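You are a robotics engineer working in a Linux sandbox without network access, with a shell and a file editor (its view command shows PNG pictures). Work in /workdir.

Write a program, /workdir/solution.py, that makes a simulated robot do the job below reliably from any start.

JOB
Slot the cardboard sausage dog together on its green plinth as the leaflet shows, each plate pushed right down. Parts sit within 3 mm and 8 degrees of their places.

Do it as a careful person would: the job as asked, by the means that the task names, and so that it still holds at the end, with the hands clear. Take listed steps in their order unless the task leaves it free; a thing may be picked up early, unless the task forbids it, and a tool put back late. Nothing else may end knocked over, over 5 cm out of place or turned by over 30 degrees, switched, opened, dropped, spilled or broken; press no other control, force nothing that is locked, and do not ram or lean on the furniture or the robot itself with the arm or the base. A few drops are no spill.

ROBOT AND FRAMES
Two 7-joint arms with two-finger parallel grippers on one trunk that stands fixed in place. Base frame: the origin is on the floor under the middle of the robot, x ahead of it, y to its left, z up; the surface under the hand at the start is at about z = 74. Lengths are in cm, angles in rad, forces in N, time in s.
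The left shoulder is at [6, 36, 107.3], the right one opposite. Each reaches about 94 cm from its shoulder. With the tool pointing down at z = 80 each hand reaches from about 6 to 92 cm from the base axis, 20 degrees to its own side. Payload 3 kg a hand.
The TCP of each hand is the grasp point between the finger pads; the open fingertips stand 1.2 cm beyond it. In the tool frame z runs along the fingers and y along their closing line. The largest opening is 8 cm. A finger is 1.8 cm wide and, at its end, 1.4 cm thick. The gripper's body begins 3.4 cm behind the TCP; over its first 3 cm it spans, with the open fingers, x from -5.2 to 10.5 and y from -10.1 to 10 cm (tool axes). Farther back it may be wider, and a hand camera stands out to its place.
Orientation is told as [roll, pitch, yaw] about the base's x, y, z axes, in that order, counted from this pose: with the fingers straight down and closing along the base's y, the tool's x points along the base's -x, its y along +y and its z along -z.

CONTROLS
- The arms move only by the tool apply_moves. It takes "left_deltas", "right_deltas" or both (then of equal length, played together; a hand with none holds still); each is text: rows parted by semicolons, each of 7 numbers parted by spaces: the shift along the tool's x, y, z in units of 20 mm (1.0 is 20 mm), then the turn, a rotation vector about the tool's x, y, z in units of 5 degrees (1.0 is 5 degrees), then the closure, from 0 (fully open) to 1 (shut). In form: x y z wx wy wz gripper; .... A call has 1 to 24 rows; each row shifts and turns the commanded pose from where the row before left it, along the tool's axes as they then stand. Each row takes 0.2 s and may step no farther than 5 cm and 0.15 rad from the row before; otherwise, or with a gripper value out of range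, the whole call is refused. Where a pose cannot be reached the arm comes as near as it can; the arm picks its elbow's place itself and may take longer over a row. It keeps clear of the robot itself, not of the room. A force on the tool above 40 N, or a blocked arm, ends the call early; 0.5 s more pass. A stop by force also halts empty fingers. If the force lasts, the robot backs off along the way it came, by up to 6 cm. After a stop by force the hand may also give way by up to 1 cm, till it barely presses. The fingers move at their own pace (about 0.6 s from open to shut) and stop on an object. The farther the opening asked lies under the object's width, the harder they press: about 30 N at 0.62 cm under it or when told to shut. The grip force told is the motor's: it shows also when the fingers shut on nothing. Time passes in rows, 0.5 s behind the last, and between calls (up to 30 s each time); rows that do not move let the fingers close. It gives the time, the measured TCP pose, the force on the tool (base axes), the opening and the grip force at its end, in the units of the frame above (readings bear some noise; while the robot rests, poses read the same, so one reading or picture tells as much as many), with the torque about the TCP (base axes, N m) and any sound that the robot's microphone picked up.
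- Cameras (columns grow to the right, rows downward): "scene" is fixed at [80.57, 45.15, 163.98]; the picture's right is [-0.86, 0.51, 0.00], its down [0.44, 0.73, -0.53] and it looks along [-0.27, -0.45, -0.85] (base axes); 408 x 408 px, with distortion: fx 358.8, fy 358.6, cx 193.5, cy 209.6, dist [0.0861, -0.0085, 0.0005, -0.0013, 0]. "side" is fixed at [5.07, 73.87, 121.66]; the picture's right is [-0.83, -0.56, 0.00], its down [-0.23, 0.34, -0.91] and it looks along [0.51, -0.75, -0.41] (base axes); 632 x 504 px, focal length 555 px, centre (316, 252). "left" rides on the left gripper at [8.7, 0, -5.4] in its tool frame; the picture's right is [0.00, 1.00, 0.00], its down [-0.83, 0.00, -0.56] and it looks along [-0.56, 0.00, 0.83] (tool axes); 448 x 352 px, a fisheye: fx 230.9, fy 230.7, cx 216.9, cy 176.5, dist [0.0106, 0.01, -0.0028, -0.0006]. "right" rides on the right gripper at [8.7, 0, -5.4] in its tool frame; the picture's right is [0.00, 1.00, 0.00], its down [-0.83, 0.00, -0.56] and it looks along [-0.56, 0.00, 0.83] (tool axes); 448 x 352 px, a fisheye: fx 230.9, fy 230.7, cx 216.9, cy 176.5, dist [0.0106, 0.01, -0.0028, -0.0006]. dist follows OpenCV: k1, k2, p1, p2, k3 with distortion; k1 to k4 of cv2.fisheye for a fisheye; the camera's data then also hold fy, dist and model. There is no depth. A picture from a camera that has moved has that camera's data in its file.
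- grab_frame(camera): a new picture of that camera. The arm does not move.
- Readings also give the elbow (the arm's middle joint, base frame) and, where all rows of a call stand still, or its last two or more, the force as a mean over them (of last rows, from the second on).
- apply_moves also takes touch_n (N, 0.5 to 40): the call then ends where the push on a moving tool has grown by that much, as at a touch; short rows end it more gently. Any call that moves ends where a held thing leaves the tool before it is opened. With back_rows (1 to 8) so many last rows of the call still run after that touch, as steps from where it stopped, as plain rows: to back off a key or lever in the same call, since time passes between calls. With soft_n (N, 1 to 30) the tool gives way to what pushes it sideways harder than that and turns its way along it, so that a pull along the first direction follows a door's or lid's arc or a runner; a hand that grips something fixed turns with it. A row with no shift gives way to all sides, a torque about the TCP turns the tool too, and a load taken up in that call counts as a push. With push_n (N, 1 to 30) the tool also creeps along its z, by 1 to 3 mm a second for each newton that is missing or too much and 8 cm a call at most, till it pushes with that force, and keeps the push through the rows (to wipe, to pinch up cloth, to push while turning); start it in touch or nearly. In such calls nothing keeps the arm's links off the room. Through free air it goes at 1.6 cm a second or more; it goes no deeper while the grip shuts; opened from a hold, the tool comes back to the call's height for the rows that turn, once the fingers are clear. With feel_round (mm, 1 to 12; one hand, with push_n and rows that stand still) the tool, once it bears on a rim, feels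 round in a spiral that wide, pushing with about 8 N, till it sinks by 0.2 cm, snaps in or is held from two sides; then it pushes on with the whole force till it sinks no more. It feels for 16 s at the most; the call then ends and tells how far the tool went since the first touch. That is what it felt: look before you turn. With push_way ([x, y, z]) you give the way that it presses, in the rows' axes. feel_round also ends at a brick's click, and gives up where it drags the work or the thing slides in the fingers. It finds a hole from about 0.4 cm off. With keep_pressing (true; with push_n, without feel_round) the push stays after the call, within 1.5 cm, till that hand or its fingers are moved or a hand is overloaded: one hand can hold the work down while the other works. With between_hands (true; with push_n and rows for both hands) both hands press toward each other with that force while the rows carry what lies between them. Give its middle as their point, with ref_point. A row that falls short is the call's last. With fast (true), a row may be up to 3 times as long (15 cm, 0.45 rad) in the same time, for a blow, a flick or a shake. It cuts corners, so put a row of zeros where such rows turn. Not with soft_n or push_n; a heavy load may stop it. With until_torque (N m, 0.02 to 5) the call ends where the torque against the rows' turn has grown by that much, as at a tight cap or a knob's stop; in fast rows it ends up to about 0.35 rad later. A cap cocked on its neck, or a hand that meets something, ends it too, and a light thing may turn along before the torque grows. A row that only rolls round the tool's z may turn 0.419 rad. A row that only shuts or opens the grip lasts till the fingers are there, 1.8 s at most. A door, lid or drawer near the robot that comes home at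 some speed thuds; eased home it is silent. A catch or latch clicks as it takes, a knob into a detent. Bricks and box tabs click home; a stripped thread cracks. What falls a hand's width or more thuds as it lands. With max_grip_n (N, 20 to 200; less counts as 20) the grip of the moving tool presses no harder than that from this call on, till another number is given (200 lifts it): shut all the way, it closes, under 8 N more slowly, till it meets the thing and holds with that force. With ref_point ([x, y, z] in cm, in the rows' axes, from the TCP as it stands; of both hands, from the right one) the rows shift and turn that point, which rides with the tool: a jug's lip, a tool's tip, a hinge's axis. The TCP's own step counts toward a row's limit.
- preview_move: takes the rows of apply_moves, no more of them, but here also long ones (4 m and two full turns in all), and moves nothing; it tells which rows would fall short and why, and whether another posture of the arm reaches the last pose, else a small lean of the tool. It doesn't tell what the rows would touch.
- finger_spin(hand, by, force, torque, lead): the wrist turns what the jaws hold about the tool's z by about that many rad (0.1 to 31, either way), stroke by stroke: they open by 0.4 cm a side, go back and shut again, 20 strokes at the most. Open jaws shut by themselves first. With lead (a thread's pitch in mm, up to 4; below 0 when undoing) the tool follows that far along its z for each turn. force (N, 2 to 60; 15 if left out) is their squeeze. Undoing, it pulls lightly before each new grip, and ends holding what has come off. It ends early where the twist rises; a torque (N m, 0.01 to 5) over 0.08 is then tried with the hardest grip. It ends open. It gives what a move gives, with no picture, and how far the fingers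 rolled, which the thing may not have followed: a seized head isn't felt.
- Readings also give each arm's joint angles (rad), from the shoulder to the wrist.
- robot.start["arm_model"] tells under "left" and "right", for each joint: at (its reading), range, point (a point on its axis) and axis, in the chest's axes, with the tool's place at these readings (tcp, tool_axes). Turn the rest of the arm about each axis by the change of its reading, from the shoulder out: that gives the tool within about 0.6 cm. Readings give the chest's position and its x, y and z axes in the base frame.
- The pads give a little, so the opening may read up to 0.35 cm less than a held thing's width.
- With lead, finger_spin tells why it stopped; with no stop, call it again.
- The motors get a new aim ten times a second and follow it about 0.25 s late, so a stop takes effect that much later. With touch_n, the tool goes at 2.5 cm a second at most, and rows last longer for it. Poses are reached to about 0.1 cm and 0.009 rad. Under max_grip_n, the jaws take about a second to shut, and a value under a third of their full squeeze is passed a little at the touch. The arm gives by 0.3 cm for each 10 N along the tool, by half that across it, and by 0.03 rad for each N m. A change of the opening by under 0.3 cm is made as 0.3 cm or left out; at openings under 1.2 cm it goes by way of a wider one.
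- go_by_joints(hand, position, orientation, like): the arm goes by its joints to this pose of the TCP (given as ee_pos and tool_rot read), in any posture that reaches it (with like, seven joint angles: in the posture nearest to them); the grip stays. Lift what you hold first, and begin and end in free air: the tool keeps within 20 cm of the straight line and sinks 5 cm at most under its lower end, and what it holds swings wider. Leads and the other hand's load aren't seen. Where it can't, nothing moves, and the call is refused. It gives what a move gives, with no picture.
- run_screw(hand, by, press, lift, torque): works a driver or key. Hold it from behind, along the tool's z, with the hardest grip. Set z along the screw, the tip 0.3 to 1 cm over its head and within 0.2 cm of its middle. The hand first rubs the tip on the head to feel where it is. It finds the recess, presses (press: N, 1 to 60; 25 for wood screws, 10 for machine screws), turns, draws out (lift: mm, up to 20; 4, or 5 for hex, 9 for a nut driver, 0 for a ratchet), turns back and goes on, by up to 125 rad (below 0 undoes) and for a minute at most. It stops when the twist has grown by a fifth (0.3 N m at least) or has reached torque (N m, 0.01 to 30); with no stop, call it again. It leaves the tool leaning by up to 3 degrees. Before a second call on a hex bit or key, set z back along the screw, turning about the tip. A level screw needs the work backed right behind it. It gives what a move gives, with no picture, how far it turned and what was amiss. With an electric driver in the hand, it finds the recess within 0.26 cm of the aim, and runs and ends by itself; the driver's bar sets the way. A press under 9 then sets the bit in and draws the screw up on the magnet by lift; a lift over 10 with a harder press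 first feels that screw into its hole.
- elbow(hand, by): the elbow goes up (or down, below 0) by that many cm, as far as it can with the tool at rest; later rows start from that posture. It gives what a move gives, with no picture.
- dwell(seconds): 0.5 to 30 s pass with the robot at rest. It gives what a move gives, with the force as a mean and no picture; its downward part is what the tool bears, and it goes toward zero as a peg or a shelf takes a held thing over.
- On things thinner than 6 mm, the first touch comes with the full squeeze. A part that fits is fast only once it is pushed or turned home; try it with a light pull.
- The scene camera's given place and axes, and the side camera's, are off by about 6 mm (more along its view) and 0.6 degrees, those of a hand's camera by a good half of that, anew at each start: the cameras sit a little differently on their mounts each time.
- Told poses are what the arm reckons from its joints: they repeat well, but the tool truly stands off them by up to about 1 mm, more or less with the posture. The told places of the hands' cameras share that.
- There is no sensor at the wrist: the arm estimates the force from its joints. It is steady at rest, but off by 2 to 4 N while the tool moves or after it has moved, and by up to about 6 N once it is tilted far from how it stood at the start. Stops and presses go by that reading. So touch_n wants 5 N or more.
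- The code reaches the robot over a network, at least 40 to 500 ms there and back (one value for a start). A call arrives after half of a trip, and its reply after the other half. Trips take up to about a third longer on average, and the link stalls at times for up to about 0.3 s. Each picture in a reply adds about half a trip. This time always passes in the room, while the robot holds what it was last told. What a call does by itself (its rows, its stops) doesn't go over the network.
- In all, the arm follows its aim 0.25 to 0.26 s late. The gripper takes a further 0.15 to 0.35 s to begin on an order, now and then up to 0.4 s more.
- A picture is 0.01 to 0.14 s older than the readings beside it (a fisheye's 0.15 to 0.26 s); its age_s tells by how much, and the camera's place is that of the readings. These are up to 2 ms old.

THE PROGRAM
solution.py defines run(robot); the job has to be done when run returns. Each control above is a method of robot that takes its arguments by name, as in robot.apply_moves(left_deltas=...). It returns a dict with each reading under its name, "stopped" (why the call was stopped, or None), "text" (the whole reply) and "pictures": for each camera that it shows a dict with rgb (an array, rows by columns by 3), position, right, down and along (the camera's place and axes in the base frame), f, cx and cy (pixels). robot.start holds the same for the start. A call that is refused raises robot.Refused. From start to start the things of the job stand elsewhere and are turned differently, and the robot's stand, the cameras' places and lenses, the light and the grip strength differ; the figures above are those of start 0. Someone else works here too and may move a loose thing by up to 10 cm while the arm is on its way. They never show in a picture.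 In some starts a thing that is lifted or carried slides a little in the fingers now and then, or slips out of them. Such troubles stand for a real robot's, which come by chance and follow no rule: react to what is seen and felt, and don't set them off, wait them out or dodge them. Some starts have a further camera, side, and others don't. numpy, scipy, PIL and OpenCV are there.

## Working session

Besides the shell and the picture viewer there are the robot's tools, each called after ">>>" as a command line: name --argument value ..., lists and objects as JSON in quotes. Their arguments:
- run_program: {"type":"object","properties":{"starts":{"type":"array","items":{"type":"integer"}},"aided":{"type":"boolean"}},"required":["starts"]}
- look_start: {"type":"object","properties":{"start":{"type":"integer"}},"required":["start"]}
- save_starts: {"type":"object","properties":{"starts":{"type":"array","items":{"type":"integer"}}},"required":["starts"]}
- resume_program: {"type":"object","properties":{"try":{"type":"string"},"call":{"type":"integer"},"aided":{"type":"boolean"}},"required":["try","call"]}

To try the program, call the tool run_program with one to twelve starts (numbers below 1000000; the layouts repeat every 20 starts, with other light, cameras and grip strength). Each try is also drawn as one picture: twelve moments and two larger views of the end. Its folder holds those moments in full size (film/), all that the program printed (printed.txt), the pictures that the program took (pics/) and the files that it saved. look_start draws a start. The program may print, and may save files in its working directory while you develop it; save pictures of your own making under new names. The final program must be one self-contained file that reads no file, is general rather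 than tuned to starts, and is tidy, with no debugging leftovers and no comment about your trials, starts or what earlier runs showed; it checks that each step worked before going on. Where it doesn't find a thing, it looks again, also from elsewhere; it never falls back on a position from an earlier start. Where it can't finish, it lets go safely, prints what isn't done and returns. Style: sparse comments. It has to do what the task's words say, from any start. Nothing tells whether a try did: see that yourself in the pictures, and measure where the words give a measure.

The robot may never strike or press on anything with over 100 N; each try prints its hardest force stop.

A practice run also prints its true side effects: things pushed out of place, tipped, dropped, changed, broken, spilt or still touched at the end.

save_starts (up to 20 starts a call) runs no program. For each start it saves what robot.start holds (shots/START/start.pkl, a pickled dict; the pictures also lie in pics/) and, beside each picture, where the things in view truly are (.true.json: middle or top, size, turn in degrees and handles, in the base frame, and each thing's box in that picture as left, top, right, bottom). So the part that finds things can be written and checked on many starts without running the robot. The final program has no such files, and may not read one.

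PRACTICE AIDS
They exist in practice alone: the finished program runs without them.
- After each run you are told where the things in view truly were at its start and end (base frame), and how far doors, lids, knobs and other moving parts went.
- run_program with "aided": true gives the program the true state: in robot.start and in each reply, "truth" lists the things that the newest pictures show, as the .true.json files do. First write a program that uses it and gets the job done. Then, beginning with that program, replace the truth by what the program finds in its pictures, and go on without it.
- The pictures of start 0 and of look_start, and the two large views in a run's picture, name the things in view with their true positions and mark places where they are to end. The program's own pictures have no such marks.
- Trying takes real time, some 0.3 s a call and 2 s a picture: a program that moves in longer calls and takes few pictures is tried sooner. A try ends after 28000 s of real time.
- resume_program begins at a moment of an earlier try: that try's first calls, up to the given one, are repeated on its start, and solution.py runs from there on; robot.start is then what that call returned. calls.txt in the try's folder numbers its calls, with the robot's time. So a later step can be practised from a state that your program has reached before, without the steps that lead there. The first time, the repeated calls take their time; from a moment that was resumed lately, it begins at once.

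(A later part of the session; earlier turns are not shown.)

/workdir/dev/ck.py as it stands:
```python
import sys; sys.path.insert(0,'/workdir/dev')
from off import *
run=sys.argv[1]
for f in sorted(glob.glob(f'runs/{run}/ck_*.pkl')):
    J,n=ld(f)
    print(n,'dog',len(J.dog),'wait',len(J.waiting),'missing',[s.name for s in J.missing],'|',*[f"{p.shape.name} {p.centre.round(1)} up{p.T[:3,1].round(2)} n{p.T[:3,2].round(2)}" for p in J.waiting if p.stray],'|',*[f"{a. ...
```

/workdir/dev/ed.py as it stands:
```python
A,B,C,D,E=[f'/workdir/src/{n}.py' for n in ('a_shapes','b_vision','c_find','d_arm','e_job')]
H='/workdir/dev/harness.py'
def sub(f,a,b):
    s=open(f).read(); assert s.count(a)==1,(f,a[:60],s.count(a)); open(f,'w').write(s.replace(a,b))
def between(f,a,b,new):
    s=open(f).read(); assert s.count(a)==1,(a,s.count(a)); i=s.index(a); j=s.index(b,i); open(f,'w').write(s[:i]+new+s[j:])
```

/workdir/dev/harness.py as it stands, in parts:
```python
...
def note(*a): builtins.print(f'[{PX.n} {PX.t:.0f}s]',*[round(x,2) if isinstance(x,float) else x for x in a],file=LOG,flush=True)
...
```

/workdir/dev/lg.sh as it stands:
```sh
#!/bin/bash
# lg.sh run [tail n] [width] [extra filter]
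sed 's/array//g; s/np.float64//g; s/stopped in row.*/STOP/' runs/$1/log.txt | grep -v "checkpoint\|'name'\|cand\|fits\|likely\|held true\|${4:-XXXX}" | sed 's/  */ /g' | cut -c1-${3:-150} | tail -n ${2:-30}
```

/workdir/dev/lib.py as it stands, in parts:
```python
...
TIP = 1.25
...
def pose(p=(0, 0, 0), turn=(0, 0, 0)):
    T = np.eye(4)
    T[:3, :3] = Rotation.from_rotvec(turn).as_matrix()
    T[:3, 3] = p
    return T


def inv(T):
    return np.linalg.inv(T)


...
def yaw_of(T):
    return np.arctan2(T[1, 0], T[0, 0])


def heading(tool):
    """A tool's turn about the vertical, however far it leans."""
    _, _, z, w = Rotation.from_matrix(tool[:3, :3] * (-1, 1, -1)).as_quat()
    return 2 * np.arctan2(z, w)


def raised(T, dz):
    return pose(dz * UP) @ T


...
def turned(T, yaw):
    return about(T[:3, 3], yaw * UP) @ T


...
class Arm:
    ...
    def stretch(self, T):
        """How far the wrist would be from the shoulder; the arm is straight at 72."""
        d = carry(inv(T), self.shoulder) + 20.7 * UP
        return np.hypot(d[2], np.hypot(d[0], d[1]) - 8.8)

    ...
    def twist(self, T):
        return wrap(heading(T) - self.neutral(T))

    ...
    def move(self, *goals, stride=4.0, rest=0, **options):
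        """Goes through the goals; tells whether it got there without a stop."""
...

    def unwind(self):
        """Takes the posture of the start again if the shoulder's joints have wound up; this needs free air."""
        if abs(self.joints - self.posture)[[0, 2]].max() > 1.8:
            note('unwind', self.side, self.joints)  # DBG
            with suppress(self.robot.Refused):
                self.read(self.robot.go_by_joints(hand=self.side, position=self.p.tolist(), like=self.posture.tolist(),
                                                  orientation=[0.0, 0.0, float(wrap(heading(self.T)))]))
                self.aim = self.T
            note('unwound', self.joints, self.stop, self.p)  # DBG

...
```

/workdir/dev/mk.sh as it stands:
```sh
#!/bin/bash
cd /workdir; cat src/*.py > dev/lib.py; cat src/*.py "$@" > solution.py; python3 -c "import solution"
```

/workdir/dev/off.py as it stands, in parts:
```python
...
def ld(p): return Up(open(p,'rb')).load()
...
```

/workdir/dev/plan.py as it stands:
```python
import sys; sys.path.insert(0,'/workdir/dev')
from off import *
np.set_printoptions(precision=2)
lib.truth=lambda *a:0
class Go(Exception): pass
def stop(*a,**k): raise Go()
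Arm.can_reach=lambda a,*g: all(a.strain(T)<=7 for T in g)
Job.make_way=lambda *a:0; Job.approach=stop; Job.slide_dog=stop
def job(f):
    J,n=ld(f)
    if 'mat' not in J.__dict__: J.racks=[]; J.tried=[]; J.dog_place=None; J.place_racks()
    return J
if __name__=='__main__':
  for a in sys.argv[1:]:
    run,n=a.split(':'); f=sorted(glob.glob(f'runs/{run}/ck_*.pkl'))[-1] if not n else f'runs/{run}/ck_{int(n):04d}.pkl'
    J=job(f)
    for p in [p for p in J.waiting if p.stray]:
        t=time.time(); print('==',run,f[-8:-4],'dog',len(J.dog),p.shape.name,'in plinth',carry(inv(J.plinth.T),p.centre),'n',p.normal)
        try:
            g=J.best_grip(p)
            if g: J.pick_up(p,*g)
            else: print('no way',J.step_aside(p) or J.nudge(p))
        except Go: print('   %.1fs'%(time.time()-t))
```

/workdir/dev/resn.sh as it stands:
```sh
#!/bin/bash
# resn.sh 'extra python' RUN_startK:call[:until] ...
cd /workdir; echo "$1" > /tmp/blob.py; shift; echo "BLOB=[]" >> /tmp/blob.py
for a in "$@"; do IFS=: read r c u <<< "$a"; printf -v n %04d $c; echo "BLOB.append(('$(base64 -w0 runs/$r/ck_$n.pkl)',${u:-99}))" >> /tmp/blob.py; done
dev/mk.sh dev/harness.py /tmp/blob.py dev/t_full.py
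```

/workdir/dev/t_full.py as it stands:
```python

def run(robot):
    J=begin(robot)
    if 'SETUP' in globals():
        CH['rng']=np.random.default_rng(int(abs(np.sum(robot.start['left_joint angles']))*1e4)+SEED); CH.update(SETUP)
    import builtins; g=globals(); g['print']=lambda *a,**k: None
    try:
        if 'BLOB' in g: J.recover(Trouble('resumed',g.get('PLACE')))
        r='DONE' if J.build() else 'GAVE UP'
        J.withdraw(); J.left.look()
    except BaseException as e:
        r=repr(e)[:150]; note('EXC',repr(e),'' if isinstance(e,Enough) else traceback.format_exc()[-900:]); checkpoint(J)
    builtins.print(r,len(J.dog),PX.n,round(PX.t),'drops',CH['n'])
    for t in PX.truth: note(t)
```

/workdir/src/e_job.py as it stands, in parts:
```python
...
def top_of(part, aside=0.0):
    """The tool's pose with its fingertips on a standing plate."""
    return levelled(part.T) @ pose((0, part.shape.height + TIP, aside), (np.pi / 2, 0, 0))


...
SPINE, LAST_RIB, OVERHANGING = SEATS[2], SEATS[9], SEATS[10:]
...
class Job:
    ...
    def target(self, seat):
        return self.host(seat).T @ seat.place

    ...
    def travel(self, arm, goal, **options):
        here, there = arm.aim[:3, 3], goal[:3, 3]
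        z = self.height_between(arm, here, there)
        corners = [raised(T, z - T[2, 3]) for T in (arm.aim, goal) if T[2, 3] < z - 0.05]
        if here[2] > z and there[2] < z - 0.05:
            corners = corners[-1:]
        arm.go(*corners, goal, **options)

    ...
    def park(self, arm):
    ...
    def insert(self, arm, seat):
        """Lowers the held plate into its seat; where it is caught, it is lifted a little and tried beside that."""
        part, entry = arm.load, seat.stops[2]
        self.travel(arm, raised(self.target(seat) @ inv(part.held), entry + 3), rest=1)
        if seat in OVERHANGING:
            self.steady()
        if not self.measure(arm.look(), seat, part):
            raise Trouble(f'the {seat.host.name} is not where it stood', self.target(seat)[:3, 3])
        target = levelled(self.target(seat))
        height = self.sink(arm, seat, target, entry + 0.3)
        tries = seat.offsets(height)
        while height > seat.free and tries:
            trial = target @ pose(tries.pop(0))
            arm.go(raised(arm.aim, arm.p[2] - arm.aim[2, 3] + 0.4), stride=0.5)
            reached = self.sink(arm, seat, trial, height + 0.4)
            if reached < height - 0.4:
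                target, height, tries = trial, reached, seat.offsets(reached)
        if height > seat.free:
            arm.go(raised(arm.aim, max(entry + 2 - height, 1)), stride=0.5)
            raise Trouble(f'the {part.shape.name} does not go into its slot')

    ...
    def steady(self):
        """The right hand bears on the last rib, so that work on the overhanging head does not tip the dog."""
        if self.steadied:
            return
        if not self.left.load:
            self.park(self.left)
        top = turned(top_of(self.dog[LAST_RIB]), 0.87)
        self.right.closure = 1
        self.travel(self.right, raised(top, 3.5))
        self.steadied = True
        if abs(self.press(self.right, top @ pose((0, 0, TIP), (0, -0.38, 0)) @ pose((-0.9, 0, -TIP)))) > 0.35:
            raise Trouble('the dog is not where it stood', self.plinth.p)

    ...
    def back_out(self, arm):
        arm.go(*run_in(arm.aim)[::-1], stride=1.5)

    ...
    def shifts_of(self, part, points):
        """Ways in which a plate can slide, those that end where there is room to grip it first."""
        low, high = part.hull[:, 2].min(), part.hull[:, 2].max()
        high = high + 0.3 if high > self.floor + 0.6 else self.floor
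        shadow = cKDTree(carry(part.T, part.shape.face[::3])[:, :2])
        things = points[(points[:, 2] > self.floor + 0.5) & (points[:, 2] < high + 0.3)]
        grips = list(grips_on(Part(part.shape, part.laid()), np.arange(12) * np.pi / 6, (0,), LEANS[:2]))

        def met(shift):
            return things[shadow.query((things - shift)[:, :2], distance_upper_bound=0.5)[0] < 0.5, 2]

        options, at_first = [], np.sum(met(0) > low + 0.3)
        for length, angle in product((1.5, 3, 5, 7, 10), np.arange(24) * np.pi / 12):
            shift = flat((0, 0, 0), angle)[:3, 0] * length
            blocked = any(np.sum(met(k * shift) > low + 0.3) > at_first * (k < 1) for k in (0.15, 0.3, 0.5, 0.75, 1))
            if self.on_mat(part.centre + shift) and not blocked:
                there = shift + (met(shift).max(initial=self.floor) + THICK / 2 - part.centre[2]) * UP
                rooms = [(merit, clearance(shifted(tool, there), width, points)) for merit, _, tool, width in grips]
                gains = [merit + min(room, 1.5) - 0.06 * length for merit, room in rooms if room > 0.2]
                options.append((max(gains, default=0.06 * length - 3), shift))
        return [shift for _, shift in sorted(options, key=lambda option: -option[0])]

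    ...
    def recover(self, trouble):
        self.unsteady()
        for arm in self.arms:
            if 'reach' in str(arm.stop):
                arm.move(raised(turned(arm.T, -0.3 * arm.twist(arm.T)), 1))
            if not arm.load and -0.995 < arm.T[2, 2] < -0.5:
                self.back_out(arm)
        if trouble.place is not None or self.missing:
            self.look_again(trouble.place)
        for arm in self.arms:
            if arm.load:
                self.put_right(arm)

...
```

```bash
cd /workdir && PYTHONPATH=dev python3 - <<'EOF'
from ed import *
sub(E,"""        high = high + 0.3 if high > self.floor + 0.6 else self.floor
""","")
sub(E,"""        things = points[(points[:, 2] > self.floor + 0.5) & (points[:, 2] < high + 0.3)]
""","""        things = np.vstack([points[(points[:, 2] > self.floor + 0.5) & (points[:, 2] < high - 0.15)],
                            *(board.skin for board in self.boards)])
""")
sub(D,"""    def unwind(self):
        \"\"\"Takes the posture of the start again if the shoulder's joints have wound up; this needs free air.\"\"\"
        if abs(self.joints - self.posture)[[0, 2]].max() > 1.8:
""","""    def unwind(self, slack=1.3):
        \"\"\"Takes the posture of the start again if the shoulder's joints have wound up; this needs free air.\"\"\"
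        note('   joints', self.side, self.joints)  # DBG
        if abs(self.joints - self.posture)[[0, 2]].max() > slack:
""")
sub(E,"""                arm.move(raised(turned(arm.T, -0.3 * arm.twist(arm.T)), 1))
            if not arm.load and -0.995 < arm.T[2, 2] < -0.5:
                self.back_out(arm)
""","""                arm.move(raised(turned(arm.T, -0.3 * arm.twist(arm.T)), 1))
            if not arm.load and -0.995 < arm.T[2, 2] < -0.5:
                self.back_out(arm)
            if cramped and not arm.load:
                self.park(arm)
                arm.unwind(0)
""")
sub(E,"            if 'reach' in str(arm.stop):\n","            if cramped := 'reach' in str(arm.stop):\n")
EOF
dev/mk.sh; python3 dev/plan.py 026_start102:374 037_start102:549 026_start110:287; python3 dev/ck.py 026_start103 | tail -8
```

```text
== 026_start102 0374 dog 1 leg plate in plinth [ 14.18 -12.04  -1.07] n [0.03 0.03 1.  ]
   options 0 ways 6
no way False
== 037_start102 0549 dog 1 leg plate in plinth [ 14.07 -13.64  -1.11] n [0.03 0.03 1.  ]
   options 0 ways 4
no way False
== 026_start110 0287 dog 5 red rib in plinth [3.08 3.08 0.33] n [-0.03 -0.01  1.  ]
   options 0 ways 17
no way False
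553 dog 14 wait 2 missing [] | |
573 dog 15 wait 1 missing [] | |
585 dog 15 wait 0 missing ['ear plate'] | |
695 dog 15 wait 0 missing ['ear plate'] | |
719 dog 15 wait 1 missing [] | ear plate [57.3 29.5 76.3] up[-0.41  0.91 -0.01] n[ 0.   -0.01 -1.  ] |
800 dog 15 wait 1 missing [] | ear plate [59.8 27.3 74.8] up[-0.93  0.36 -0.05] n[ 0.04 -0.03 -1.  ] |
805 dog 15 wait 1 missing [] | ear plate [59.8 27.3 74.8] up[-0.93  0.37 -0.04] n[ 0.03 -0.03 -1.  ] |
810 dog 15 wait 1 missing [] | ear plate [59.8 27.3 74.8] up[-0.93  0.37 -0.04] n[ 0.03 -0.03 -1.  ] |
```

```bash
cd /workdir; dev/resn.sh '' 033_start113:517:11 026_start103:585
```

```text
(no output)
```

>>> resume_program --try "runs/033_start113" --call 517 --aided true

```text
start 113: the program ran to its end; ended at 1254 s after 127 calls; force stops 1, the hardest at 40 N; side effects: sausage collar is still touched; picture: runs/038_start113/film.png
truly, at the start (base frame, cm): green plinth middle [69.8, 9.3, 75.3], turned 106.0 degrees; body plate middle [53.9, 7.2, 79.8], turned -95.0 degrees; leg plate middle [77.3, 38.5, 79.4], turned -95.0 degrees; leg plate middle [72.2, -19.2, 79.4], turned -95.0 degrees; red rib middle [69.1, 30.4, 78.2], turned -95.0 degrees; yellow rib middle [61.8, 31.1, 77.9], turned -95.0 degrees; red rib middle [64.1, -27.4, 78.2], turned -95.0 degrees; yellow rib middle [56.7, -26.7, 77.9], turned -95.0 degrees; blue rib middle [50.1, -17.3, 77.7], turned -95.0 degrees; yellow rib middle [49.3, -26.1, 77.9], turned -95.0 degrees; blue rib middle [57.5, -17.9, 77.7], turned -95.0 degrees; green collar middle [69.9, 39.2, 78.4], turned -95.0 degrees; head plate middle [76.5, 29.8, 77.7], turned -95.0 degrees; muzzle plate middle [54.4, 31.7, 77.0], turned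 -95.0 degrees; nose plate middle [55.2, 40.5, 76.5], turned -95.0 degrees; ear plate middle [62.5, 39.8, 78.2], turned -95.0 degrees
truly, at the end (base frame, cm): green plinth middle [69.8, 5.5, 75.3], turned 115.0 degrees; body plate middle [68.4, 8.3, 83.4], turned -65.0 degrees; leg plate middle [65.7, 14.2, 79.4], turned 25.0 degrees; leg plate middle [73.8, -3.2, 79.4], turned -155.0 degrees; red rib middle [66.7, 12.0, 81.0], turned 25.0 degrees; yellow rib middle [67.7, 9.8, 81.0], turned 25.0 degrees; red rib middle [68.7, 7.7, 81.0], turned -155.0 degrees; yellow rib middle [71.8, 1.1, 81.0], turned -155.0 degrees; blue rib middle [70.8, 3.3, 81.0], turned 25.0 degrees; yellow rib middle [69.8, 5.5, 81.0], turned -154.0 degrees; blue rib middle [72.8, -1.1, 81.0], turned -155.0 degrees; green collar middle [64.5, 16.4, 91.5], turned 25.0 degrees; head plate middle [76.6, 29.7, 77.7], turned -95.0 degrees; muzzle plate middle [54.4, 31.7, 77.0], turned -95.0 degrees; nose plate middle [55.2, 40.5, 76.5], turned -95.0 degrees; ear plate middle [62.6, 39.8, 78.2], turned -95.0 degrees
Enough('stuck') 10 644 1254 drops 0
```

>>> resume_program --try "runs/026_start103" --call 585 --aided true

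```text
start 103: the program ran to its end; ended at 1649 s after 255 calls; force stops 0; side effects: none; picture: runs/039_start103/film.png
truly, at the start (base frame, cm): green plinth middle [63.6, 6.9, 75.3], turned -91.0 degrees; body plate middle [48.7, 9.4, 79.8], turned -91.0 degrees; leg plate middle [70.1, 42.2, 79.4], turned -91.0 degrees; leg plate middle [68.7, -15.8, 79.4], turned -91.0 degrees; red rib middle [62.4, 33.6, 78.2], turned -91.0 degrees; yellow rib middle [55.0, 33.7, 77.9], turned -91.0 degrees; red rib middle [61.1, -24.4, 78.2], turned -91.0 degrees; yellow rib middle [53.7, -24.2, 77.9], turned -91.0 degrees; blue rib middle [46.5, -15.3, 77.7], turned -91.0 degrees; yellow rib middle [46.3, -24.1, 77.9], turned -91.0 degrees; blue rib middle [53.9, -15.4, 77.7], turned -91.0 degrees; green collar middle [62.7, 42.4, 78.4], turned -91.0 degrees; head plate middle [69.8, 33.4, 77.7], turned -91.0 degrees; muzzle plate middle [47.6, 33.9, 77.0], turned -91.0 degrees; nose plate middle [47.9, 42.7, 76.5], turned -91.0 degrees; ear plate middle [55.3, 42.5, 78.2], turned -91.0 degrees
truly, at the end (base frame, cm): green plinth middle [63.3, 6.0, 75.3], turned -91.0 degrees; body plate middle [63.4, 9.2, 83.4], turned -91.0 degrees; leg plate middle [63.6, 15.6, 79.4], turned -1.0 degrees; leg plate middle [63.1, -3.6, 79.4], turned 179.0 degrees; red rib middle [63.6, 13.2, 81.0], turned -1.0 degrees; yellow rib middle [63.5, 10.8, 81.0], turned -1.0 degrees; red rib middle [63.4, 8.4, 81.0], turned 179.0 degrees; yellow rib middle [63.2, 1.3, 81.0], turned 179.0 degrees; blue rib middle [63.3, 3.7, 81.0], turned 179.0 degrees; yellow rib middle [63.4, 6.1, 81.0], turned 178.0 degrees; blue rib middle [63.1, -1.1, 81.0], turned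 178.0 degrees; green collar middle [63.7, 18.0, 82.8], turned 179.0 degrees; head plate middle [63.7, 20.9, 85.9], turned -4.0 degrees; muzzle plate middle [63.8, 24.0, 84.9], turned -2.0 degrees; nose plate middle [63.9, 26.4, 85.2], turned -2.0 degrees; ear plate middle [65.7, 20.7, 86.2], turned -94.0 degrees
DONE 16 840 1649 drops 0
```

```bash
cd /workdir; dev/lg.sh 038_start113 30 170; dev/lg.sh 039_start103 70 170
```

```text
[578 1109s] measure holder 0.97 [0. 0.02 0.02] [-0. 0. 0.64]
[580 1113s] sink 0.02 of 0.0 (1.15, 1.15, 1.15) [-0.3 1. 1.5]
[587 1124s] take left collar 0.97 [-0.15 -0.18 0.05] [ 0.24 -0.11 -0.01]
[587 1124s] true-est collar [0.02 0.01 0.09] dyaw 0.4 tilt 0
[597 1147s] SETBACK the right arm was stopped: right hand out of reach, approached as far as the arm can: row 11 (row 11: the arm None
[599 1151s] joints right [-1.84 0.51 1.88 2.52 -0.64 0.89 -0.28]
[599 1151s] unwind right [-1.84 0.51 1.88 2.52 -0.64 0.89 -0.28]
[600 1156s] unwound [ 0.83 -0.23 -0.8 2.55 -0.23 0.77 -0.58] None [ 49.89 -33.91 96.57]
[600 1156s] joints right [ 0.83 -0.23 -0.8 2.55 -0.23 0.77 -0.58]
[600 1156s] unwind right [ 0.83 -0.23 -0.8 2.55 -0.23 0.77 -0.58]
[601 1157s] unwound [ 0.83 -0.23 -0.79 2.55 -0.23 0.77 -0.58] None [ 49.9 -33.92 96.57]
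[603 1164s] touch -0.12
[605 1166s] measure holder 0.91 [ 0. 0.05 -0.01] [ 0. -0. 0.49]
[607 1169s] sink 0.04 of 0.0 (1.15, 1.15, 1.15) [-0.1 1.8 1.4]
[614 1180s] take left collar 0.95 [-0.13 -0.21 0.11] [ 0.07 0.09 -0.03]
[614 1180s] true-est collar [-0.07 -0.01 0.13] dyaw -0.3 tilt 0
[621 1201s] SETBACK the right arm was stopped: right hand out of reach, approached as far as the arm can: row 11 (row 11: the arm None
[623 1205s] joints right [-1.86 0.47 1.89 2.52 -0.59 0.87 -0.33]
[623 1205s] unwind right [-1.86 0.47 1.89 2.52 -0.59 0.87 -0.33]
[624 1210s] unwound [ 0.83 -0.22 -0.79 2.54 -0.23 0.77 -0.59] None [ 50.16 -34.07 96.58]
[624 1210s] joints right [ 0.83 -0.22 -0.79 2.54 -0.23 0.77 -0.59]
[624 1210s] unwind right [ 0.83 -0.22 -0.79 2.54 -0.23 0.77 -0.59]
[625 1211s] unwound [ 0.83 -0.22 -0.79 2.54 -0.23 0.77 -0.59] None [ 50.15 -34.08 96.58]
[627 1218s] touch -0.18
[629 1219s] measure holder 0.92 [0. 0.05 0.01] [0. 0. 0.12]
[631 1223s] sink 0.01 of 0.0 (1.15, 1.15, 1.15) [-0.8 3. 0.4]
[638 1234s] take left collar 0.95 [-0.08 -0.19 -0.03] [ 0.18 -0.01 0.01]
[638 1234s] true-est collar [0.01 0.05 0.1 ] dyaw -0.3 tilt 0
[644 1254s] SETBACK the right arm was stopped: right hand out of reach, approached as far as the arm can: row 11 (row 11: the arm None
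[644 1254s] EXC Enough('stuck') 
[586 1112s] joints right [-0.81 -0.25 0.87 2.55 0.28 0.77 -0.96]
[596 1130s] found ear plate [57.1 -7.2 77.67] [-0. -0.01 1. ] [-1. 0.02 -0. ]
[596 1130s] true-est ear plate [ 8.7 28. 8.43] dyaw -0.9 tilt 2
[597 1138s] joints left [-2.08 0.39 1.94 2.52 -0.5 0.83 -0.56]
[597 1138s] unwind left [-2.08 0.39 1.94 2.52 -0.5 0.83 -0.56]
[598 1144s] unwound [ 0.48 -0.18 -0.62 2.54 -0.16 0.76 -0.82] None [50.05 41.9 96.53]
[602 1150s] rescue right ear plate 0.96 [57.12 -7.04 77.65] [0.01 0. 1. ] [-1. 0.03 0.01]
[602 1150s] true-est ear plate [ 8.68 27.84 8.45] dyaw -0.5 tilt 2
[602 1150s] options 120 ways 26
[603 1150s] grip right ear plate edges [56.85 -6.94 78.17] [ 0.22 -0.01 -0.98] -0.03 5.0 [0. 0. 0.]
[606 1160s] down 0.34 None
[607 1162s] shut 3.55
[610 1169s] lay flat [ 47.11 -13.07 76. ] [-0.28 -0.49 -0.83] 1.05 5.1
[626 1203s] follow plinth [(0.76), (0.73)] [ 0.01 0.01 -0. ] [ 0. -0. 0.45]
[626 1203s] follow holder [(0.95), (0.92)] [-0.08 0.03 -0. ] [ 0.01 -0.01 0.28]
[627 1216s] joints right [-2.18 0.26 2.22 2.55 -0.3 0.77 -0.52]
[627 1216s] unwind right [-2.18 0.26 2.22 2.55 -0.3 0.77 -0.52]
[628 1222s] unwound [ 0.82 -0.22 -0.78 2.55 -0.22 0.77 -0.58] None [ 50.01 -33.78 96.53]
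[669 1325s] joints left [-0.21 -0.15 0.08 2.55 0.03 0.75 -0.95]
[709 1417s] found ear plate [ 46.76 -13. 76.2 ] [0.49 0.87 0.01] [-0.01 -0.01 1. ]
[709 1417s] true-est ear plate [19.04 33.8 9.9 ] dyaw -62.6 tilt 2
[714 1431s] rescue right ear plate 0.82 [ 46.79 -12.98 76.19] [0.49 0.87 0. ] [ 0.01 -0.01 1. ]
[714 1431s] true-est ear plate [19.01 33.78 9.91] dyaw -62.7 tilt 2
[714 1431s] options 1302 ways 49
[715 1431s] grip right ear plate sides [ 46.71 -12.93 77.22] [ 0. 0. -1.] 1.06 5.0 [0. 0. 0.]
[722 1443s] down -0.06 None
[723 1445s] shut 3.51
[734 1470s] handed 0.37 3.51 [ 0.5 -0.2 1.5] [-2.7 0. 0.5]
[739 1482s] joints right [ 0.22 -0.16 -0.18 2.56 -0.04 0.75 -0.72]
[741 1488s] touch -0.06
[743 1489s] measure holder 1.0 [ 0. 0.02 -0. ] [ 0. 0.01 -0.16]
[747 1495s] sink 1.11 of 0.0 (1.15, 1.15, 1.15) [-0.6 -1. 0.4]
[751 1499s] sink 0.02 of 0.0 (1.15, 1.15, 1.15) [ 1. -1. 1.1]
[758 1510s] take left ear plate 0.97 [ 0.28 -0.11 -0.02] [ 0.03 -0.25 0. ]
[758 1510s] true-est ear plate [17.17 10.18 7.74] dyaw -0.0 tilt 2
[768 1533s] press -0.06 [0.1 0.9 4. ]
[769 1533s] measure head plate 0.76 [-0.06 0. -0. ] [-0.01 -0.78 1.38]
[771 1538s] sink 1.39 of 1.15 (3.45, 1.5999999999999996, 5.05) [-1.8 0. 4.5]
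[774 1541s] sink 1.23 of 1.15 (3.45, 1.5999999999999996, 5.05) [ 0.2 -0.4 0.5]
[777 1544s] sink 1.34 of 1.15 (3.45, 1.5999999999999996, 5.05) [-1.7 -0.4 4.7]
[784 1551s] sink 1.19 of 1.15 (3.45, 1.5999999999999996, 5.05) [-0.2 0.5 0.4]
[791 1558s] sink 1.35 of 1.15 (3.45, 1.5999999999999996, 5.05) [-1.4 -0.7 5.9]
[792 1561s] SETBACK the ear plate does not go into its slot None
[794 1566s] joints right [ 0.17 -0.17 -0.13 2.56 -0.03 0.74 -0.74]
[796 1571s] touch -0.06
[798 1573s] measure holder 0.97 [0.01 0.02 0.03] [-0. -0. -0.11]
[804 1580s] sink -0.0 of 0.0 (1.15, 1.15, 1.15) [ 0.3 -0.4 2. ]
[811 1592s] take left ear plate 0.98 [ 0.02 -0.18 0.06] [-0.08 0.22 -0.04]
[811 1592s] true-est ear plate [17.21 14.34 7.78] dyaw -1.4 tilt 1
[819 1612s] press -0.04 [-2.1 -0.8 1.7]
[820 1612s] measure head plate 0.79 [-0.03 -0.01 0.01] [-0.01 -1.75 0.26]
[823 1619s] sink 1.14 of 1.15 (3.45, 1.5999999999999996, 5.05) [ 0.7 -1.9 0.6]
[827 1625s] press -0.16 [-0.6 -0.8 5.7]
[828 1626s] final ear plate [ 3.94 -0.28 -0.01] dyaw -0.5 tilt 0
[830 1631s] joints right [ 0.14 -0.17 -0.09 2.56 -0.01 0.74 -0.76]
[838 1644s] check ear plate 0.57 [ 0.02 -0.01 -0.22] [-0.19 0.41 0.1 ]
[838 1644s] check ear plate 0.85 [ 0.01 0.01 -0.25] [-1.28 -0.14 -0.77]
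[838 1644s] check nose plate 1.0 [-0.02 -0.14 0.04] [ 0.67 0.28 -0.14]
[838 1644s] check muzzle plate 0.84 [ 0.04 -0.13 -0.01] [ 0.08 -0.21 0.04]
[838 1644s] check head plate 0.76 [ 0.05 -0.05 -0.01] [ 1.66 -2.1 1.22]
[838 1644s] check collar 0.89 [ 0.03 -0.07 -0.05] [0.84 0.56 1.03]
[838 1644s] check blue rib 0.81 [ 0.02 0.06 -0.02] [ 0.36 -0.8 -0.43]
[838 1644s] check yellow rib 0.9 [ 0.01 -0.01 0. ] [ 0.4 0.03 -0.67]
[838 1644s] check blue rib 0.82 [-0.01 -0. -0.01] [ 0.27 0.12 -0.37]
[838 1644s] check yellow rib 0.87 [0.03 0.01 0.01] [ 0.08 -0.03 -0.62]
[838 1644s] check red rib 0.88 [-0.02 -0.01 -0. ] [ 0.11 0.01 -0.16]
[838 1644s] check yellow rib 0.94 [0. 0.02 0. ] [ 0.03 0.03 -0.51]
[838 1644s] check red rib 0.86 [ 0.02 -0. -0.01] [ 0.04 -0.03 0.07]
[839 1649s] joints left [ 0.08 -0.15 -0.22 2.55 -0.04 0.74 -0.92]
```

```bash
cd /workdir && for d in runs/02[4-9]* runs/03*; do printf "%s  first %s  last %s  calls %s pics %s\n" $d "$(stat -c %y $d/solution.py | cut -c12-19)" "$(stat -c %y $d/film.png | cut -c12-19)" "$(wc -l < $d/calls.txt)" "$(ls $d/pics | wc -l)"; done; nproc; uptime
```

```text
runs/024_start11  first 03:34:42  last 00:00:00  calls 239 pics 8
runs/025_start0  first 03:38:13  last 00:00:00  calls 487 pics 184
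runs/025_start12  first 03:38:12  last 00:00:00  calls 411 pics 166
runs/025_start14  first 03:38:12  last 00:00:00  calls 412 pics 166
runs/025_start16  first 03:38:40  last 00:00:00  calls 478 pics 184
runs/025_start5  first 03:38:13  last 00:00:00  calls 411 pics 166
runs/025_start6  first 03:38:38  last 00:00:00  calls 535 pics 200
runs/026_start101  first 04:17:35  last 00:00:00  calls 614 pics 244
runs/026_start102  first 04:17:35  last 00:00:00  calls 374 pics 208
runs/026_start103  first 04:18:10  last 00:00:00  calls 810 pics 324
runs/026_start104  first 04:17:34  last 00:00:00  calls 382 pics 174
runs/026_start107  first 04:18:39  last 00:00:00  calls 296 pics 132
runs/026_start108  first 04:17:35  last 00:00:00  calls 1024 pics 408
runs/026_start109  first 04:18:41  last 00:00:00  calls 571 pics 232
runs/026_start110  first 04:18:11  last 00:00:00  calls 287 pics 148
runs/026_start111  first 04:18:09  last 00:00:00  calls 177 pics 104
runs/026_start113  first 04:18:06  last 00:00:00  calls 438 pics 188
runs/027_start202  first 05:28:32  last 00:00:00  calls 415 pics 164
runs/027_start207  first 05:28:35  last 00:00:00  calls 406 pics 164
runs/027_start213  first 05:28:35  last 00:00:00  calls 441 pics 164
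runs/028_start107  first 06:06:30  last 00:00:00  calls 295 pics 0
runs/029_start104  first 06:39:51  last 00:00:00  calls 565 pics 64
runs/030_start113  first 07:17:04  last 00:00:00  calls 647 pics 80
runs/031_start109  first 07:52:01  last 00:00:00  calls 613 pics 32
runs/032_start109  first 08:33:48  last 00:00:00  calls 615 pics 12
runs/033_start113  first 08:38:11  last 00:00:00  calls 619 pics 46
runs/034_start111  first 08:51:53  last 00:00:00  calls 319 pics 48
runs/035_start107  first 09:08:29  last 00:00:00  calls 351 pics 12
runs/036_start103  first 09:31:18  last 00:00:00  calls 980 pics 112
runs/037_start102  first 10:30:02  last 00:00:00  calls 713 pics 194
runs/038_start113  first 11:05:52  last 00:00:00  calls 644 pics 30
runs/039_start103  first 11:42:12  last 00:00:00  calls 840 pics 114
2
 12:28:46 up 16:43,  0 users,  load average: 0.00, 0.02, 0.00ls: cannot access 'runs/028_start107/pics': No such file or directory
```

```bash
cd /workdir && python3 - <<'EOF'
import sys; sys.path.insert(0,'dev')
from off import *
np.set_printoptions(precision=2)
for f in sorted(glob.glob('runs/038_start113/ck_*.pkl')):
    J,n=ld(f)
    print(f,'steadied',J.steadied)
    for a in J.arms[1:]: print('  ',a.side,a.p,round(heading(a.T),2),a.T[:3,2],a.joints,'stretch',a.stretch(a.T),'twist',a.twist(a.T),a.stop)
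top=turned(top_of(J.dog[LAST_RIB]),0.87); print(top[:3,3],heading(top),J.right.stretch(top),J.right.stretch(raised(top,3.5)),J.right.twist(top),J.right.shoulder)
print(J.right.stretch(top @ pose((0, 0, TIP), (0, -0.38, 0)) @ pose((-0.9, 0, -TIP))))
for r in ['026_start113/ck_0438','030_start113/ck_0647']:
    try:
        J,n=ld(f'runs/{r}.pkl'); print(r,J.plinth.p,np.degrees(yaw_of(J.plinth.T)))
    except Exception as e: print(e)
EOF
grep -n "SETBACK\|press\|room" runs/038_start113/log.txt runs/030_start113/log.txt runs/026_start113/log.txt | cut -c1-200 | tail -32
```

```text
runs/038_start113/ck_0543.pkl steadied False
   right [71.36 -2.98 88.93] 1.27 [-0. -0. -1.] [-0.07  0.95  0.78  1.35 -0.69  1.11 -0.47] stretch 64.53786190749824 twist 0.016246390584255366 right hand out of reach, approached as far as the arm can: row 11 (row 11: the arm would meet the other arm; short by 2.5 cm and 0.035 rad)
runs/038_start113/ck_0570.pkl steadied False
   right [71.33 -3.03 89.01] 1.27 [ 0. -0. -1.] [-0.08  0.95  0.79  1.36 -0.7   1.11 -0.46] stretch 64.43125579159374 twist 0.013888136112640836 right hand out of reach, approached as far as the arm can: row 11 (row 11: the arm would meet the other arm; short by 2.5 cm and 0.035 rad)
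runs/038_start113/ck_0597.pkl steadied False
   right [71.34 -3.   88.99] 1.27 [ 0.  0. -1.] [-0.09  0.97  0.82  1.36 -0.73  1.13 -0.46] stretch 64.45376954479421 twist 0.02138173379697017 right hand out of reach, approached as far as the arm can: row 11 (row 11: the arm would meet the other arm; short by 2.5 cm and 0.035 rad)
runs/038_start113/ck_0621.pkl steadied False
   right [71.35 -3.01 88.89] 1.27 [ 0. -0. -1.] [-0.08  0.96  0.8   1.36 -0.71  1.12 -0.46] stretch 64.42365594967934 twist 0.01337498172345608 right hand out of reach, approached as far as the arm can: row 11 (row 11: the arm would meet the other arm; short by 2.5 cm and 0.035 rad)
runs/038_start113/ck_0644.pkl steadied False
   right [71.38 -3.05 88.99] 1.27 [ 0. -0. -1.] [-0.08  0.95  0.78  1.36 -0.7   1.11 -0.47] stretch 64.40641464054424 twist 0.019453304634145407 right hand out of reach, approached as far as the arm can: row 11 (row 11: the arm would meet the other arm; short by 2.5 cm and 0.035 rad)
[72.71 -1.05 84.97] 1.3014645114988734 66.53565255106813 66.54193765256235 0.03396867741680509 [  5.99 -36.   107.3 ]
62.157230524480106
026_start113/ck_0438 [69.7   5.49 76.07] -65.27886747548636
030_start113/ck_0647 [70.73  5.68 76.  ] -70.59920704792512
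runs/038_start113/log.txt:12:[543 1031s] SETBACK the right arm was stopped: right hand out of reach, approached as far as the arm can: row 11 (row 11: the arm  None
runs/038_start113/log.txt:25:[570 1090s] SETBACK the right arm was stopped: right hand out of reach, approached as far as the arm can: row 11 (row 11: the arm  None
runs/038_start113/log.txt:38:[597 1147s] SETBACK the right arm was stopped: right hand out of reach, approached as far as the arm can: row 11 (row 11: the arm  None
runs/038_start113/log.txt:51:[621 1201s] SETBACK the right arm was stopped: right hand out of reach, approached as far as the arm can: row 11 (row 11: the arm  None
runs/038_start113/log.txt:64:[644 1254s] SETBACK the right arm was stopped: right hand out of reach, approached as far as the arm can: row 11 (row 11: the arm  None
runs/030_start113/log.txt:33:[523 979s] SETBACK the dog is not where it was slid to [69.7   5.49 76.07]
runs/030_start113/log.txt:65:[636 1198s]   press -0.09 [-1.1 -0.3  6.3]
runs/030_start113/log.txt:69:[646 1211s]   press -0.09 [0.  3.2 8. ]
runs/026_start113/log.txt:7:[46 70s] SETBACK chaos: dropped leg plate at row 1 [76.65 37.07 91.59]
runs/026_start113/log.txt:37:[130 245s] room 0.75 -3.75 8.0 5.75
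runs/026_start113/log.txt:62:[213 387s]   press -0.06 [1.4 0.5 6.1]
runs/026_start113/log.txt:70:[230 420s]   press -0.03 [-0.9  1.1  6.3]
runs/026_start113/log.txt:78:[253 459s]   press -0.04 [-0.6 -0.7  7.2]
runs/026_start113/log.txt:86:[275 494s]   press -0.01 [-1.2  0.7  8.9]
runs/026_start113/log.txt:91:[287 515s] SETBACK chaos: dropped blue rib at row 2 [ 52.64 -14.71  92.05]
runs/026_start113/log.txt:112:[357 639s]   press -0.08 [-0.5  0.6  6.8]
runs/026_start113/log.txt:120:[376 675s]   press -0.01 [-0.3  0.4  7.2]
runs/026_start113/log.txt:128:[393 705s]   press -0.09 [-1.4 -0.4  7.4]
runs/026_start113/log.txt:131:[397 712s]   press -0.08 [-0.1 -0.3  4.9]
runs/026_start113/log.txt:134:[406 732s] SETBACK chaos: dropped collar at row 15 [64.31 19.1  96.66]
runs/026_start113/log.txt:143:[423 768s] SETBACK no collar is to be had None
runs/026_start113/log.txt:147:[428 780s] SETBACK no collar is to be had None
runs/026_start113/log.txt:151:[433 792s] SETBACK no collar is to be had None
runs/026_start113/log.txt:155:[438 804s] SETBACK no collar is to be had None
```

```bash
cd /workdir && PYTHONPATH=dev python3 - <<'EOF'
from ed import *
sub(E,"if reached < height - 0.4:","if reached < max(height - 0.4, seat.free):")
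sub(E,"""        self.travel(arm, raised(self.target(seat) @ inv(part.held), entry + 3), rest=1)
        if seat in OVERHANGING:
            self.steady()
""","""        if seat in OVERHANGING:
            self.steady()
        self.travel(arm, raised(self.target(seat) @ inv(part.held), entry + 3), rest=1)
""")
sub(E,"""        if not self.left.load:
            self.park(self.left)
        top =""","""        self.park(self.left)
        top =""")
sub(D,"slack=1.3","slack=1.8")
EOF
dev/mk.sh; grep -n "\[626 \|\[709 \|\[63[0-9] \|\[64[0-9] " runs/039_start103/log.txt | cut -c1-170 | head -40; ls runs/039_start103 | grep "v_06[12]" | tr '\n' ' '; cat src/c_find.py
```

```text
22:[626 1203s]    follow plinth [np.float64(0.76), np.float64(0.73)] [ 0.01  0.01 -0.  ] [ 0.   -0.    0.45]
23:[626 1203s]    follow holder [np.float64(0.95), np.float64(0.92)] [-0.08  0.03 -0.  ] [ 0.01 -0.01  0.28]
24:[626 1203s]    likely 0.0
25:[626 1203s]    cand 0.55 [31.15  1.49 76.25] [ 0.05 -0.86 -0.51]
26:[626 1203s]    cand 0.54 [28.95 -0.38 76.53] [-0.91  0.39  0.16]
27:[626 1203s]    cand 0.54 [28.65 -1.31 76.2 ] [-0.91  0.17 -0.39]
28:[626 1203s]    cand 0.54 [30.27  0.22 76.37] [-0.5   0.84  0.23]
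29:[626 1203s]    cand 0.53 [30.96 -0.41 76.37] [ 0.03 -0.95  0.31]
30:[626 1203s]    cand 0.53 [29.06 -3.65 77.07] [0.77 0.5  0.41]
31:[626 1203s]    fits [0.   0.   0.36 0.26 0.31 0.   0.   0.32]
32:[626 1203s]    fits [0.28 0.19 0.23 0.22 0.25 0.   0.28 0.26]
33:[626 1203s]    fits [0.2  0.16 0.18 0.21 0.19 0.17 0.16 0.17]
34:[626 1203s]    fits [0.24 0.25 0.26 0.21 0.23 0.23 0.21 0.22]
35:[626 1203s]    fits [0.16 0.22 0.29 0.22 0.19 0.23 0.31 0.2 ]
36:[626 1203s]    fits [0.2  0.21 0.21 0.18 0.29 0.29 0.17 0.17]
40:[638 1240s]    likely 0.23
41:[638 1240s]    cand 0.49 [49.66  4.45 90.54] [ 0.1   0.33 -0.94]
42:[638 1240s]    cand 0.48 [47.9   1.9  89.89] [ 0.15 -0.1   0.98]
43:[638 1240s]    cand 0.47 [35.57 18.12 76.  ] [-0.63 -0.34  0.69]
44:[638 1240s]    cand 0.47 [45.98 -0.85 89.03] [-0.05 -0.51  0.86]
45:[638 1240s]    cand 0.47 [46.78 -2.21 88.15] [ 0.48  0.24 -0.85]
46:[638 1240s]    cand 0.46 [46.33 -0.85 89.06] [ 0.23 -0.11  0.97]
47:[638 1240s]    fits [0. 0. 0. 0. 0. 0. 0. 0.]
48:[638 1240s]    fits [0.17 0.15 0.   0.   0.07 0.2  0.21 0.3 ]
49:[638 1240s]    fits [0.14 0.12 0.   0.12 0.16 0.   0.   0.  ]
50:[638 1240s]    fits [0.2  0.12 0.34 0.19 0.19 0.16 0.15 0.19]
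51:[638 1240s]    fits [0.   0.4  0.43 0.13 0.3  0.49 0.37 0.19]
52:[638 1240s]    fits [0.16 0.   0.32 0.35 0.2  0.15 0.   0.37]
53:[648 1264s]    likely 0.36
54:[648 1264s]    cand 0.55 [29.79 22.53 75.78] [ 0.37  0.38 -0.85]
55:[648 1264s]    cand 0.54 [29.68 24.47 75.08] [-0.22  0.1  -0.97]
56:[648 1264s]    cand 0.54 [32.41 24.78 76.35] [-0.17 -0.89 -0.42]
57:[648 1264s]    cand 0.54 [31.01 23.39 75.89] [-0.03 -0.68  0.73]
58:[648 1264s]    cand 0.54 [30.09 23.77 76.22] [-0.48  0.63  0.61]
59:[648 1264s]    cand 0.54 [29.13 23.13 76.  ] [-0.73  0.24 -0.64]
60:[648 1264s]    fits [0.27 0.29 0.31 0.22 0.24 0.32 0.29 0.25]
61:[648 1264s]    fits [0.24 0.27 0.24 0.26 0.26 0.23 0.24 0.29]
62:[648 1264s]    fits [0.38 0.27 0.27 0.28 0.35 0.22 0.29 0.28]
63:[648 1264s]    fits [0.26 0.28 0.34 0.23 0.24 0.29 0.36 0.19]
64:[648 1264s]    fits [0. 0. 0. 0. 0. 0. 0. 0.]
v_0619.pkl v_0621.pkl v_0623.pkl v_0626.pkl 

# ---------------------------------------------------------------- finding

class Survey:
    """Colour likeness over the table top, level by level, averaged over several views."""
    STEP = 0.3
    XS, YS = np.arange(28, 96, STEP), np.arange(-54, 66, STEP)

    def __init__(self, views, heights, colours, known=(), alike=False):
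        clear = [v.clear_of(known) for v in views]
        X, Y = np.meshgrid(self.XS, self.YS, indexing='ij')
        self.like = {c: np.zeros((len(heights), *X.shape), np.float32) for c in colours}
        for k, z in enumerate(heights):
            P, total = np.stack([X, Y, 0 * X + z], -1), 0.7 if alike else 0.02
            for v, mask in zip(views, clear):
                uv = v.project(P)
                d2 = (P - v.eye) ** 2
                weight = np.minimum(900 / d2.sum(-1), 1) if alike else 2000 * (d2[..., 0] + 4) / d2.sum(-1) ** 2
                weight = weight * v.sample(mask, uv)
                total = total + weight
                for c in colours:
                    self.like[c][k] += weight * v.sample(v.like(c), uv) ** (3 if alike and c != 'cream' else 1)
            for c in colours:
                self.like[c][k] /= total

    def best(self, colour, pattern, yaws, count):
        """The best places (score, x, y, yaw) of a pattern of rows (x, y, level, weight)."""
        pad = int(np.hypot(pattern[:, 0], pattern[:, 1]).max() / self.STEP) + 2
        like = np.pad(self.like[colour], ((0, 0), (pad, pad), (pad, pad)))
        nx, ny = len(self.XS), len(self.YS)
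        top, turn = np.full((nx, ny), -1, np.float32), np.zeros((nx, ny))
        for yaw in yaws:
            cells = np.round(pattern[:, :2] @ flat((0, 0, 0), yaw)[:2, :2].T / self.STEP).astype(int) + pad
            score = np.zeros((nx, ny), np.float32)
            for (i, j), k, w in zip(cells, pattern[:, 2].astype(int), pattern[:, 3].astype(np.float32)):
                score += w * like[k, i:i + nx, j:j + ny]
            turn[score > top] = yaw
            top = np.maximum(top, score)
        out = []
        for _ in range(count):
            i, j = np.unravel_index(top.argmax(), top.shape)
            out.append((top[i, j], self.XS[i], self.YS[j], turn[i, j]))
            top[max(i - 6, 0):i + 7, max(j - 6, 0):j + 7] = -1
        return [c for c in out if c[0] > 0.12]


def signed(rows, inside, outside):
    weight = inside / inside.sum() - outside / outside.sum()
    return np.c_[rows, weight][weight != 0]


def find_board(views, shape, top, others):
    hx, hy = shape.size[:2] / 2
    P = grid(np.linspace(-hx - 0.8, hx + 0.8, 23), (-hy - 0.8, 0.7 - hy, -hy / 3, hy / 3, hy - 0.7, hy + 0.8))
    inside = (abs(P[:, 0]) < hx) & (abs(P[:, 1]) < hy)
    survey = Survey(views, [top], [shape.colour])
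    for _, x, y, yaw in survey.best(shape.colour, signed(P, inside, ~inside), np.radians(np.arange(-180, 0, 3)), 2):
        board = Part(shape, flat((x, y, top), yaw))
        if fit(views, [board], (1, 1, 1, 0.01, 0.01, 0.1), others, (8, 5, 3, 2, 2)) > 0.35:
            board.T = flat(board.p, yaw_of(board.T))
            return board
    return None


LEVELS = np.arange(1.4, 10.1, 0.5)
STANDING = (0.5, 0.15, 0.5, 0.02, 0.1, 0.005)


def coloured_places(survey, shape, yaws, count):
    """Where the colour of a standing plate fills its outline and not the ring around it."""
    step = 0.9 if shape is BODY else 0.4
    xs = np.arange(shape.low[0] - 1, shape.outline[:, 0].max() + 1.2, step)
    x, level = (a.ravel() for a in np.meshgrid(xs, np.arange(len(LEVELS))))
    ring = np.linspace(0, 2 * np.pi, 12, endpoint=False)
    P, ring = np.c_[x, LEVELS[level] - 0.4][:, None], np.c_[np.cos(ring), np.sin(ring)]
    inside = shape.covers(P + 0.2 * ring).all(1)
    outside = shape.covers(P + 1.0 * ring).any(1) & ~shape.covers(P + 0.45 * ring).any(1)
    return survey.best(shape.colour, signed(np.c_[x, 0 * x, level], inside, outside), yaws, count)


def vacant_places(plates):
    """Places in the racks that are not accounted for: the fourth corners of three neighbouring plates."""
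    taken, out = [p.p for p in plates], []
    for plate in plates:
        near = [q - plate.p for q in taken[:len(plates)] if 3 < np.linalg.norm(q - plate.p) < 10]
        for u, w in combinations(near, 2):
            p = plate.p + u + w
            if abs(u @ w) < 10 and all(np.linalg.norm(p - q) > 3 for q in taken):
                taken.append(p)
                out.append((0, *p[:2], yaw_of(plate.T)))
    return out


def places_along(grooves, near):
    """Places in the grooves, close to a point."""
    places = [(0, *carry(T, (x, 0, 0))[:2], yaw_of(T)) for T in grooves for x in np.arange(-4.4, 4.4, 0.55)]
    return [p for p in places if np.linalg.norm(p[1:3] - near[:2]) < 10]


def confirm(views, shape, places, foot, count, others, least=0.6):
    """Up to count plates of a shape whose outlines show at the given places (score, x, y, yaw)."""
    ranked, found = [], []
    for score, x, y, yaw in places:
        part = Part(shape, upright((x, y, foot), yaw), sunk=1.2)
        near = sorted((v for v in views if faces(v, part) and len(v.outline(part)[0]) > 20),
                      key=lambda v: np.linalg.norm(v.eye - part.p))[:3]
        if near and (seen := fit(near, [part], STANDING, others, (3, 2, 1.5))) > least:
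            ranked.append((score + seen, part))
    for _, part in sorted(ranked, key=lambda r: -r[0]):
        if len(found) < count and all(np.linalg.norm((part.p - o.p)[:2]) > 2.5 for o in [*others, *found]):
            found.append(part)
    return found


def stray_poses(like, origin, shape):
    """Poses in which a plate fills a volume of colour likeness best, found by climbing from random ones."""
    rng = np.random.default_rng(0)
    points = np.vstack([rng.choice(shape.face, 60), rng.choice(shape.ring(0.6), 40)]) - shape.centre
    weights = np.repeat([1 / 60, -0.8 / 40], [60, 40])
    like = np.pad(like.transpose(1, 2, 0), 1)

    def score(p, R):
        cells = ((p[:, None] + points @ R.as_matrix().transpose(0, 2, 1) - origin) / Survey.STEP + 1.5).astype(int)
        return like[tuple(np.clip(cells, 0, np.array(like.shape) - 1).T)].T @ weights

    cells = np.argwhere(like > 0.6 * like.max())
    if not len(cells):
        return []
    R = Rotation.random(60000, rng)
    p = origin + Survey.STEP * (rng.choice(cells, len(R)) - 1) - R.apply(rng.choice(points[:60], len(R)))
    best, radius = score(p, R), np.linalg.norm(points, axis=1).mean()
    for count, size in zip(np.geomspace(8000, 300, 120).astype(int), np.geomspace(0.7, 0.1, 120)):
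        keep = np.argsort(-best)[:count]
        p, R, best = p[keep], R[keep], best[keep]
        q = p + rng.normal(0, size / 2, p.shape)
        S = R * Rotation.from_rotvec(rng.normal(0, size / np.array([2.5, radius, radius]), p.shape))
        new = score(q, S)
        better = new > best
        p[better], best[better] = q[better], new[better]
        R = Rotation.from_quat(np.where(better[:, None], S.as_quat(), R.as_quat()))
    out = []
    for i in np.argsort(-best):
        T = pose(p[i], R[i].as_rotvec())
        if best[i] > 0.1 and all(np.linalg.norm(p[i] - X[:3, 3]) > 2 or abs(T[:3, 2] @ X[:3, 2]) < 0.9 for X in out):
            out.append(T)
            note('   cand', best[i], T[:3, 3], T[:3, 2]) if len(out) < 7 else 0  # DBG
    return [T @ pose(-shape.centre) for T in out[:6]]


def fit_stray(views, part, others, reaches):
    frame = part.T @ pose(part.shape.centre)
    return fit(views, [part], (0.5, 0.5, 0.5, 0.15, 0.15, 0.15), others, reaches, frame)


def evidence(views, part, others):
    """The agreement of the views with a plate, counting for less where little of it shows."""
    return agreement(views, [part], others) * min(shown(views, part, others) / len(part.shape.points), 1)


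def find_stray(views, shape, floor, others, likely=()):
    """A plate that is at one of the likely poses, or stands, leans or lies anywhere; or None."""
    for T in likely:
        part = Part(shape, T, stray=True)
        fit_stray(views, part, others, (4, 2, 1.5))
        note('   likely', evidence(views, part, others))  # DBG
        if evidence(views, part, others) > 0.65:
            return part
    heights = floor + np.arange(0.2, 17, Survey.STEP)
    like = Survey(views, heights, [shape.colour], others, alike=True).like[shape.colour]
    ranked = []
    for T in stray_poses(like, np.array([Survey.XS[0], Survey.YS[0], heights[0]]), shape):
        for k in range(1 if shape is BODY else 8):
            part = Part(shape, T @ about(shape.centre, k * np.pi / 4 * UP), stray=True)
            fit_stray(views, part, others, (8, 5, 3, 2))
            ranked.append((evidence(views, part, others), part))
        note('   fits', np.array([r[0] for r in ranked[-8:]]))  # DBG
        if max(r[0] for r in ranked) > 0.75:
            break
    seen, part = max(ranked, key=lambda r: r[0], default=(0, None))
    if seen > 0.4:
        fit_stray(views, part, others, (10, 6, 3, 2))
        if evidence(views, part, others) > (0.62 if shape is MUZZLE else 0.55):
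            return part
    return None


def calibrate(views, plinth):
    """Finds how the camera sits from views of the plinth and of the shut fingers; gives the worst view's share."""
    camera, shut = views[0].camera, next(v for v in views if v.opening < 0.3)
    along = np.linspace(-0.6, 0.6, 12)
    pads = [(0.9, y, 0.95) for y in along] + [(0.9, 0.86 * s, z) for s in (1, -1) for z in along]
    pads, outward = carry(shut.tool, pads), np.repeat([(0.0, -1.0), (1.0, 0.0), (-1.0, 0.0)], len(along), 0)
    x = np.r_[camera.mount, plinth.p, yaw_of(plinth.T)]
    prior = np.r_[0.4, 0.4, 0.5, 0.01, 0.01, 0.01]

    def put(x):
        camera.mount, plinth.T = x[:6], flat(x[6:9], x[9])

    for reach in (14, 9, 5, 3, 2, 1.5):
        put(x)
        matches = [v.match(plinth, (), reach) for v in views]
        uv = shut.project(pads)
        offset, ok = shut.find_edges(uv, outward, reach + 3, sign=1)
        edges = uv + offset[:, None] * outward
        ok[len(along):] &= reach <= 5

        def errors(x):
            put(x)
            return np.concatenate([*(misfit(v, plinth.T, m) for v, m in zip(views, matches)),
                                   np.sum((shut.project(pads) - edges) * outward, 1)[ok], 0.3 * x[:6] / prior])

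        x = least_squares(errors, x, loss='cauchy', f_scale=reach / 4, x_scale=np.r_[prior, 1, 1, 1, 0.1]).x
    put(x)
    return min(agreement([v], [plinth]) for v in views)
```

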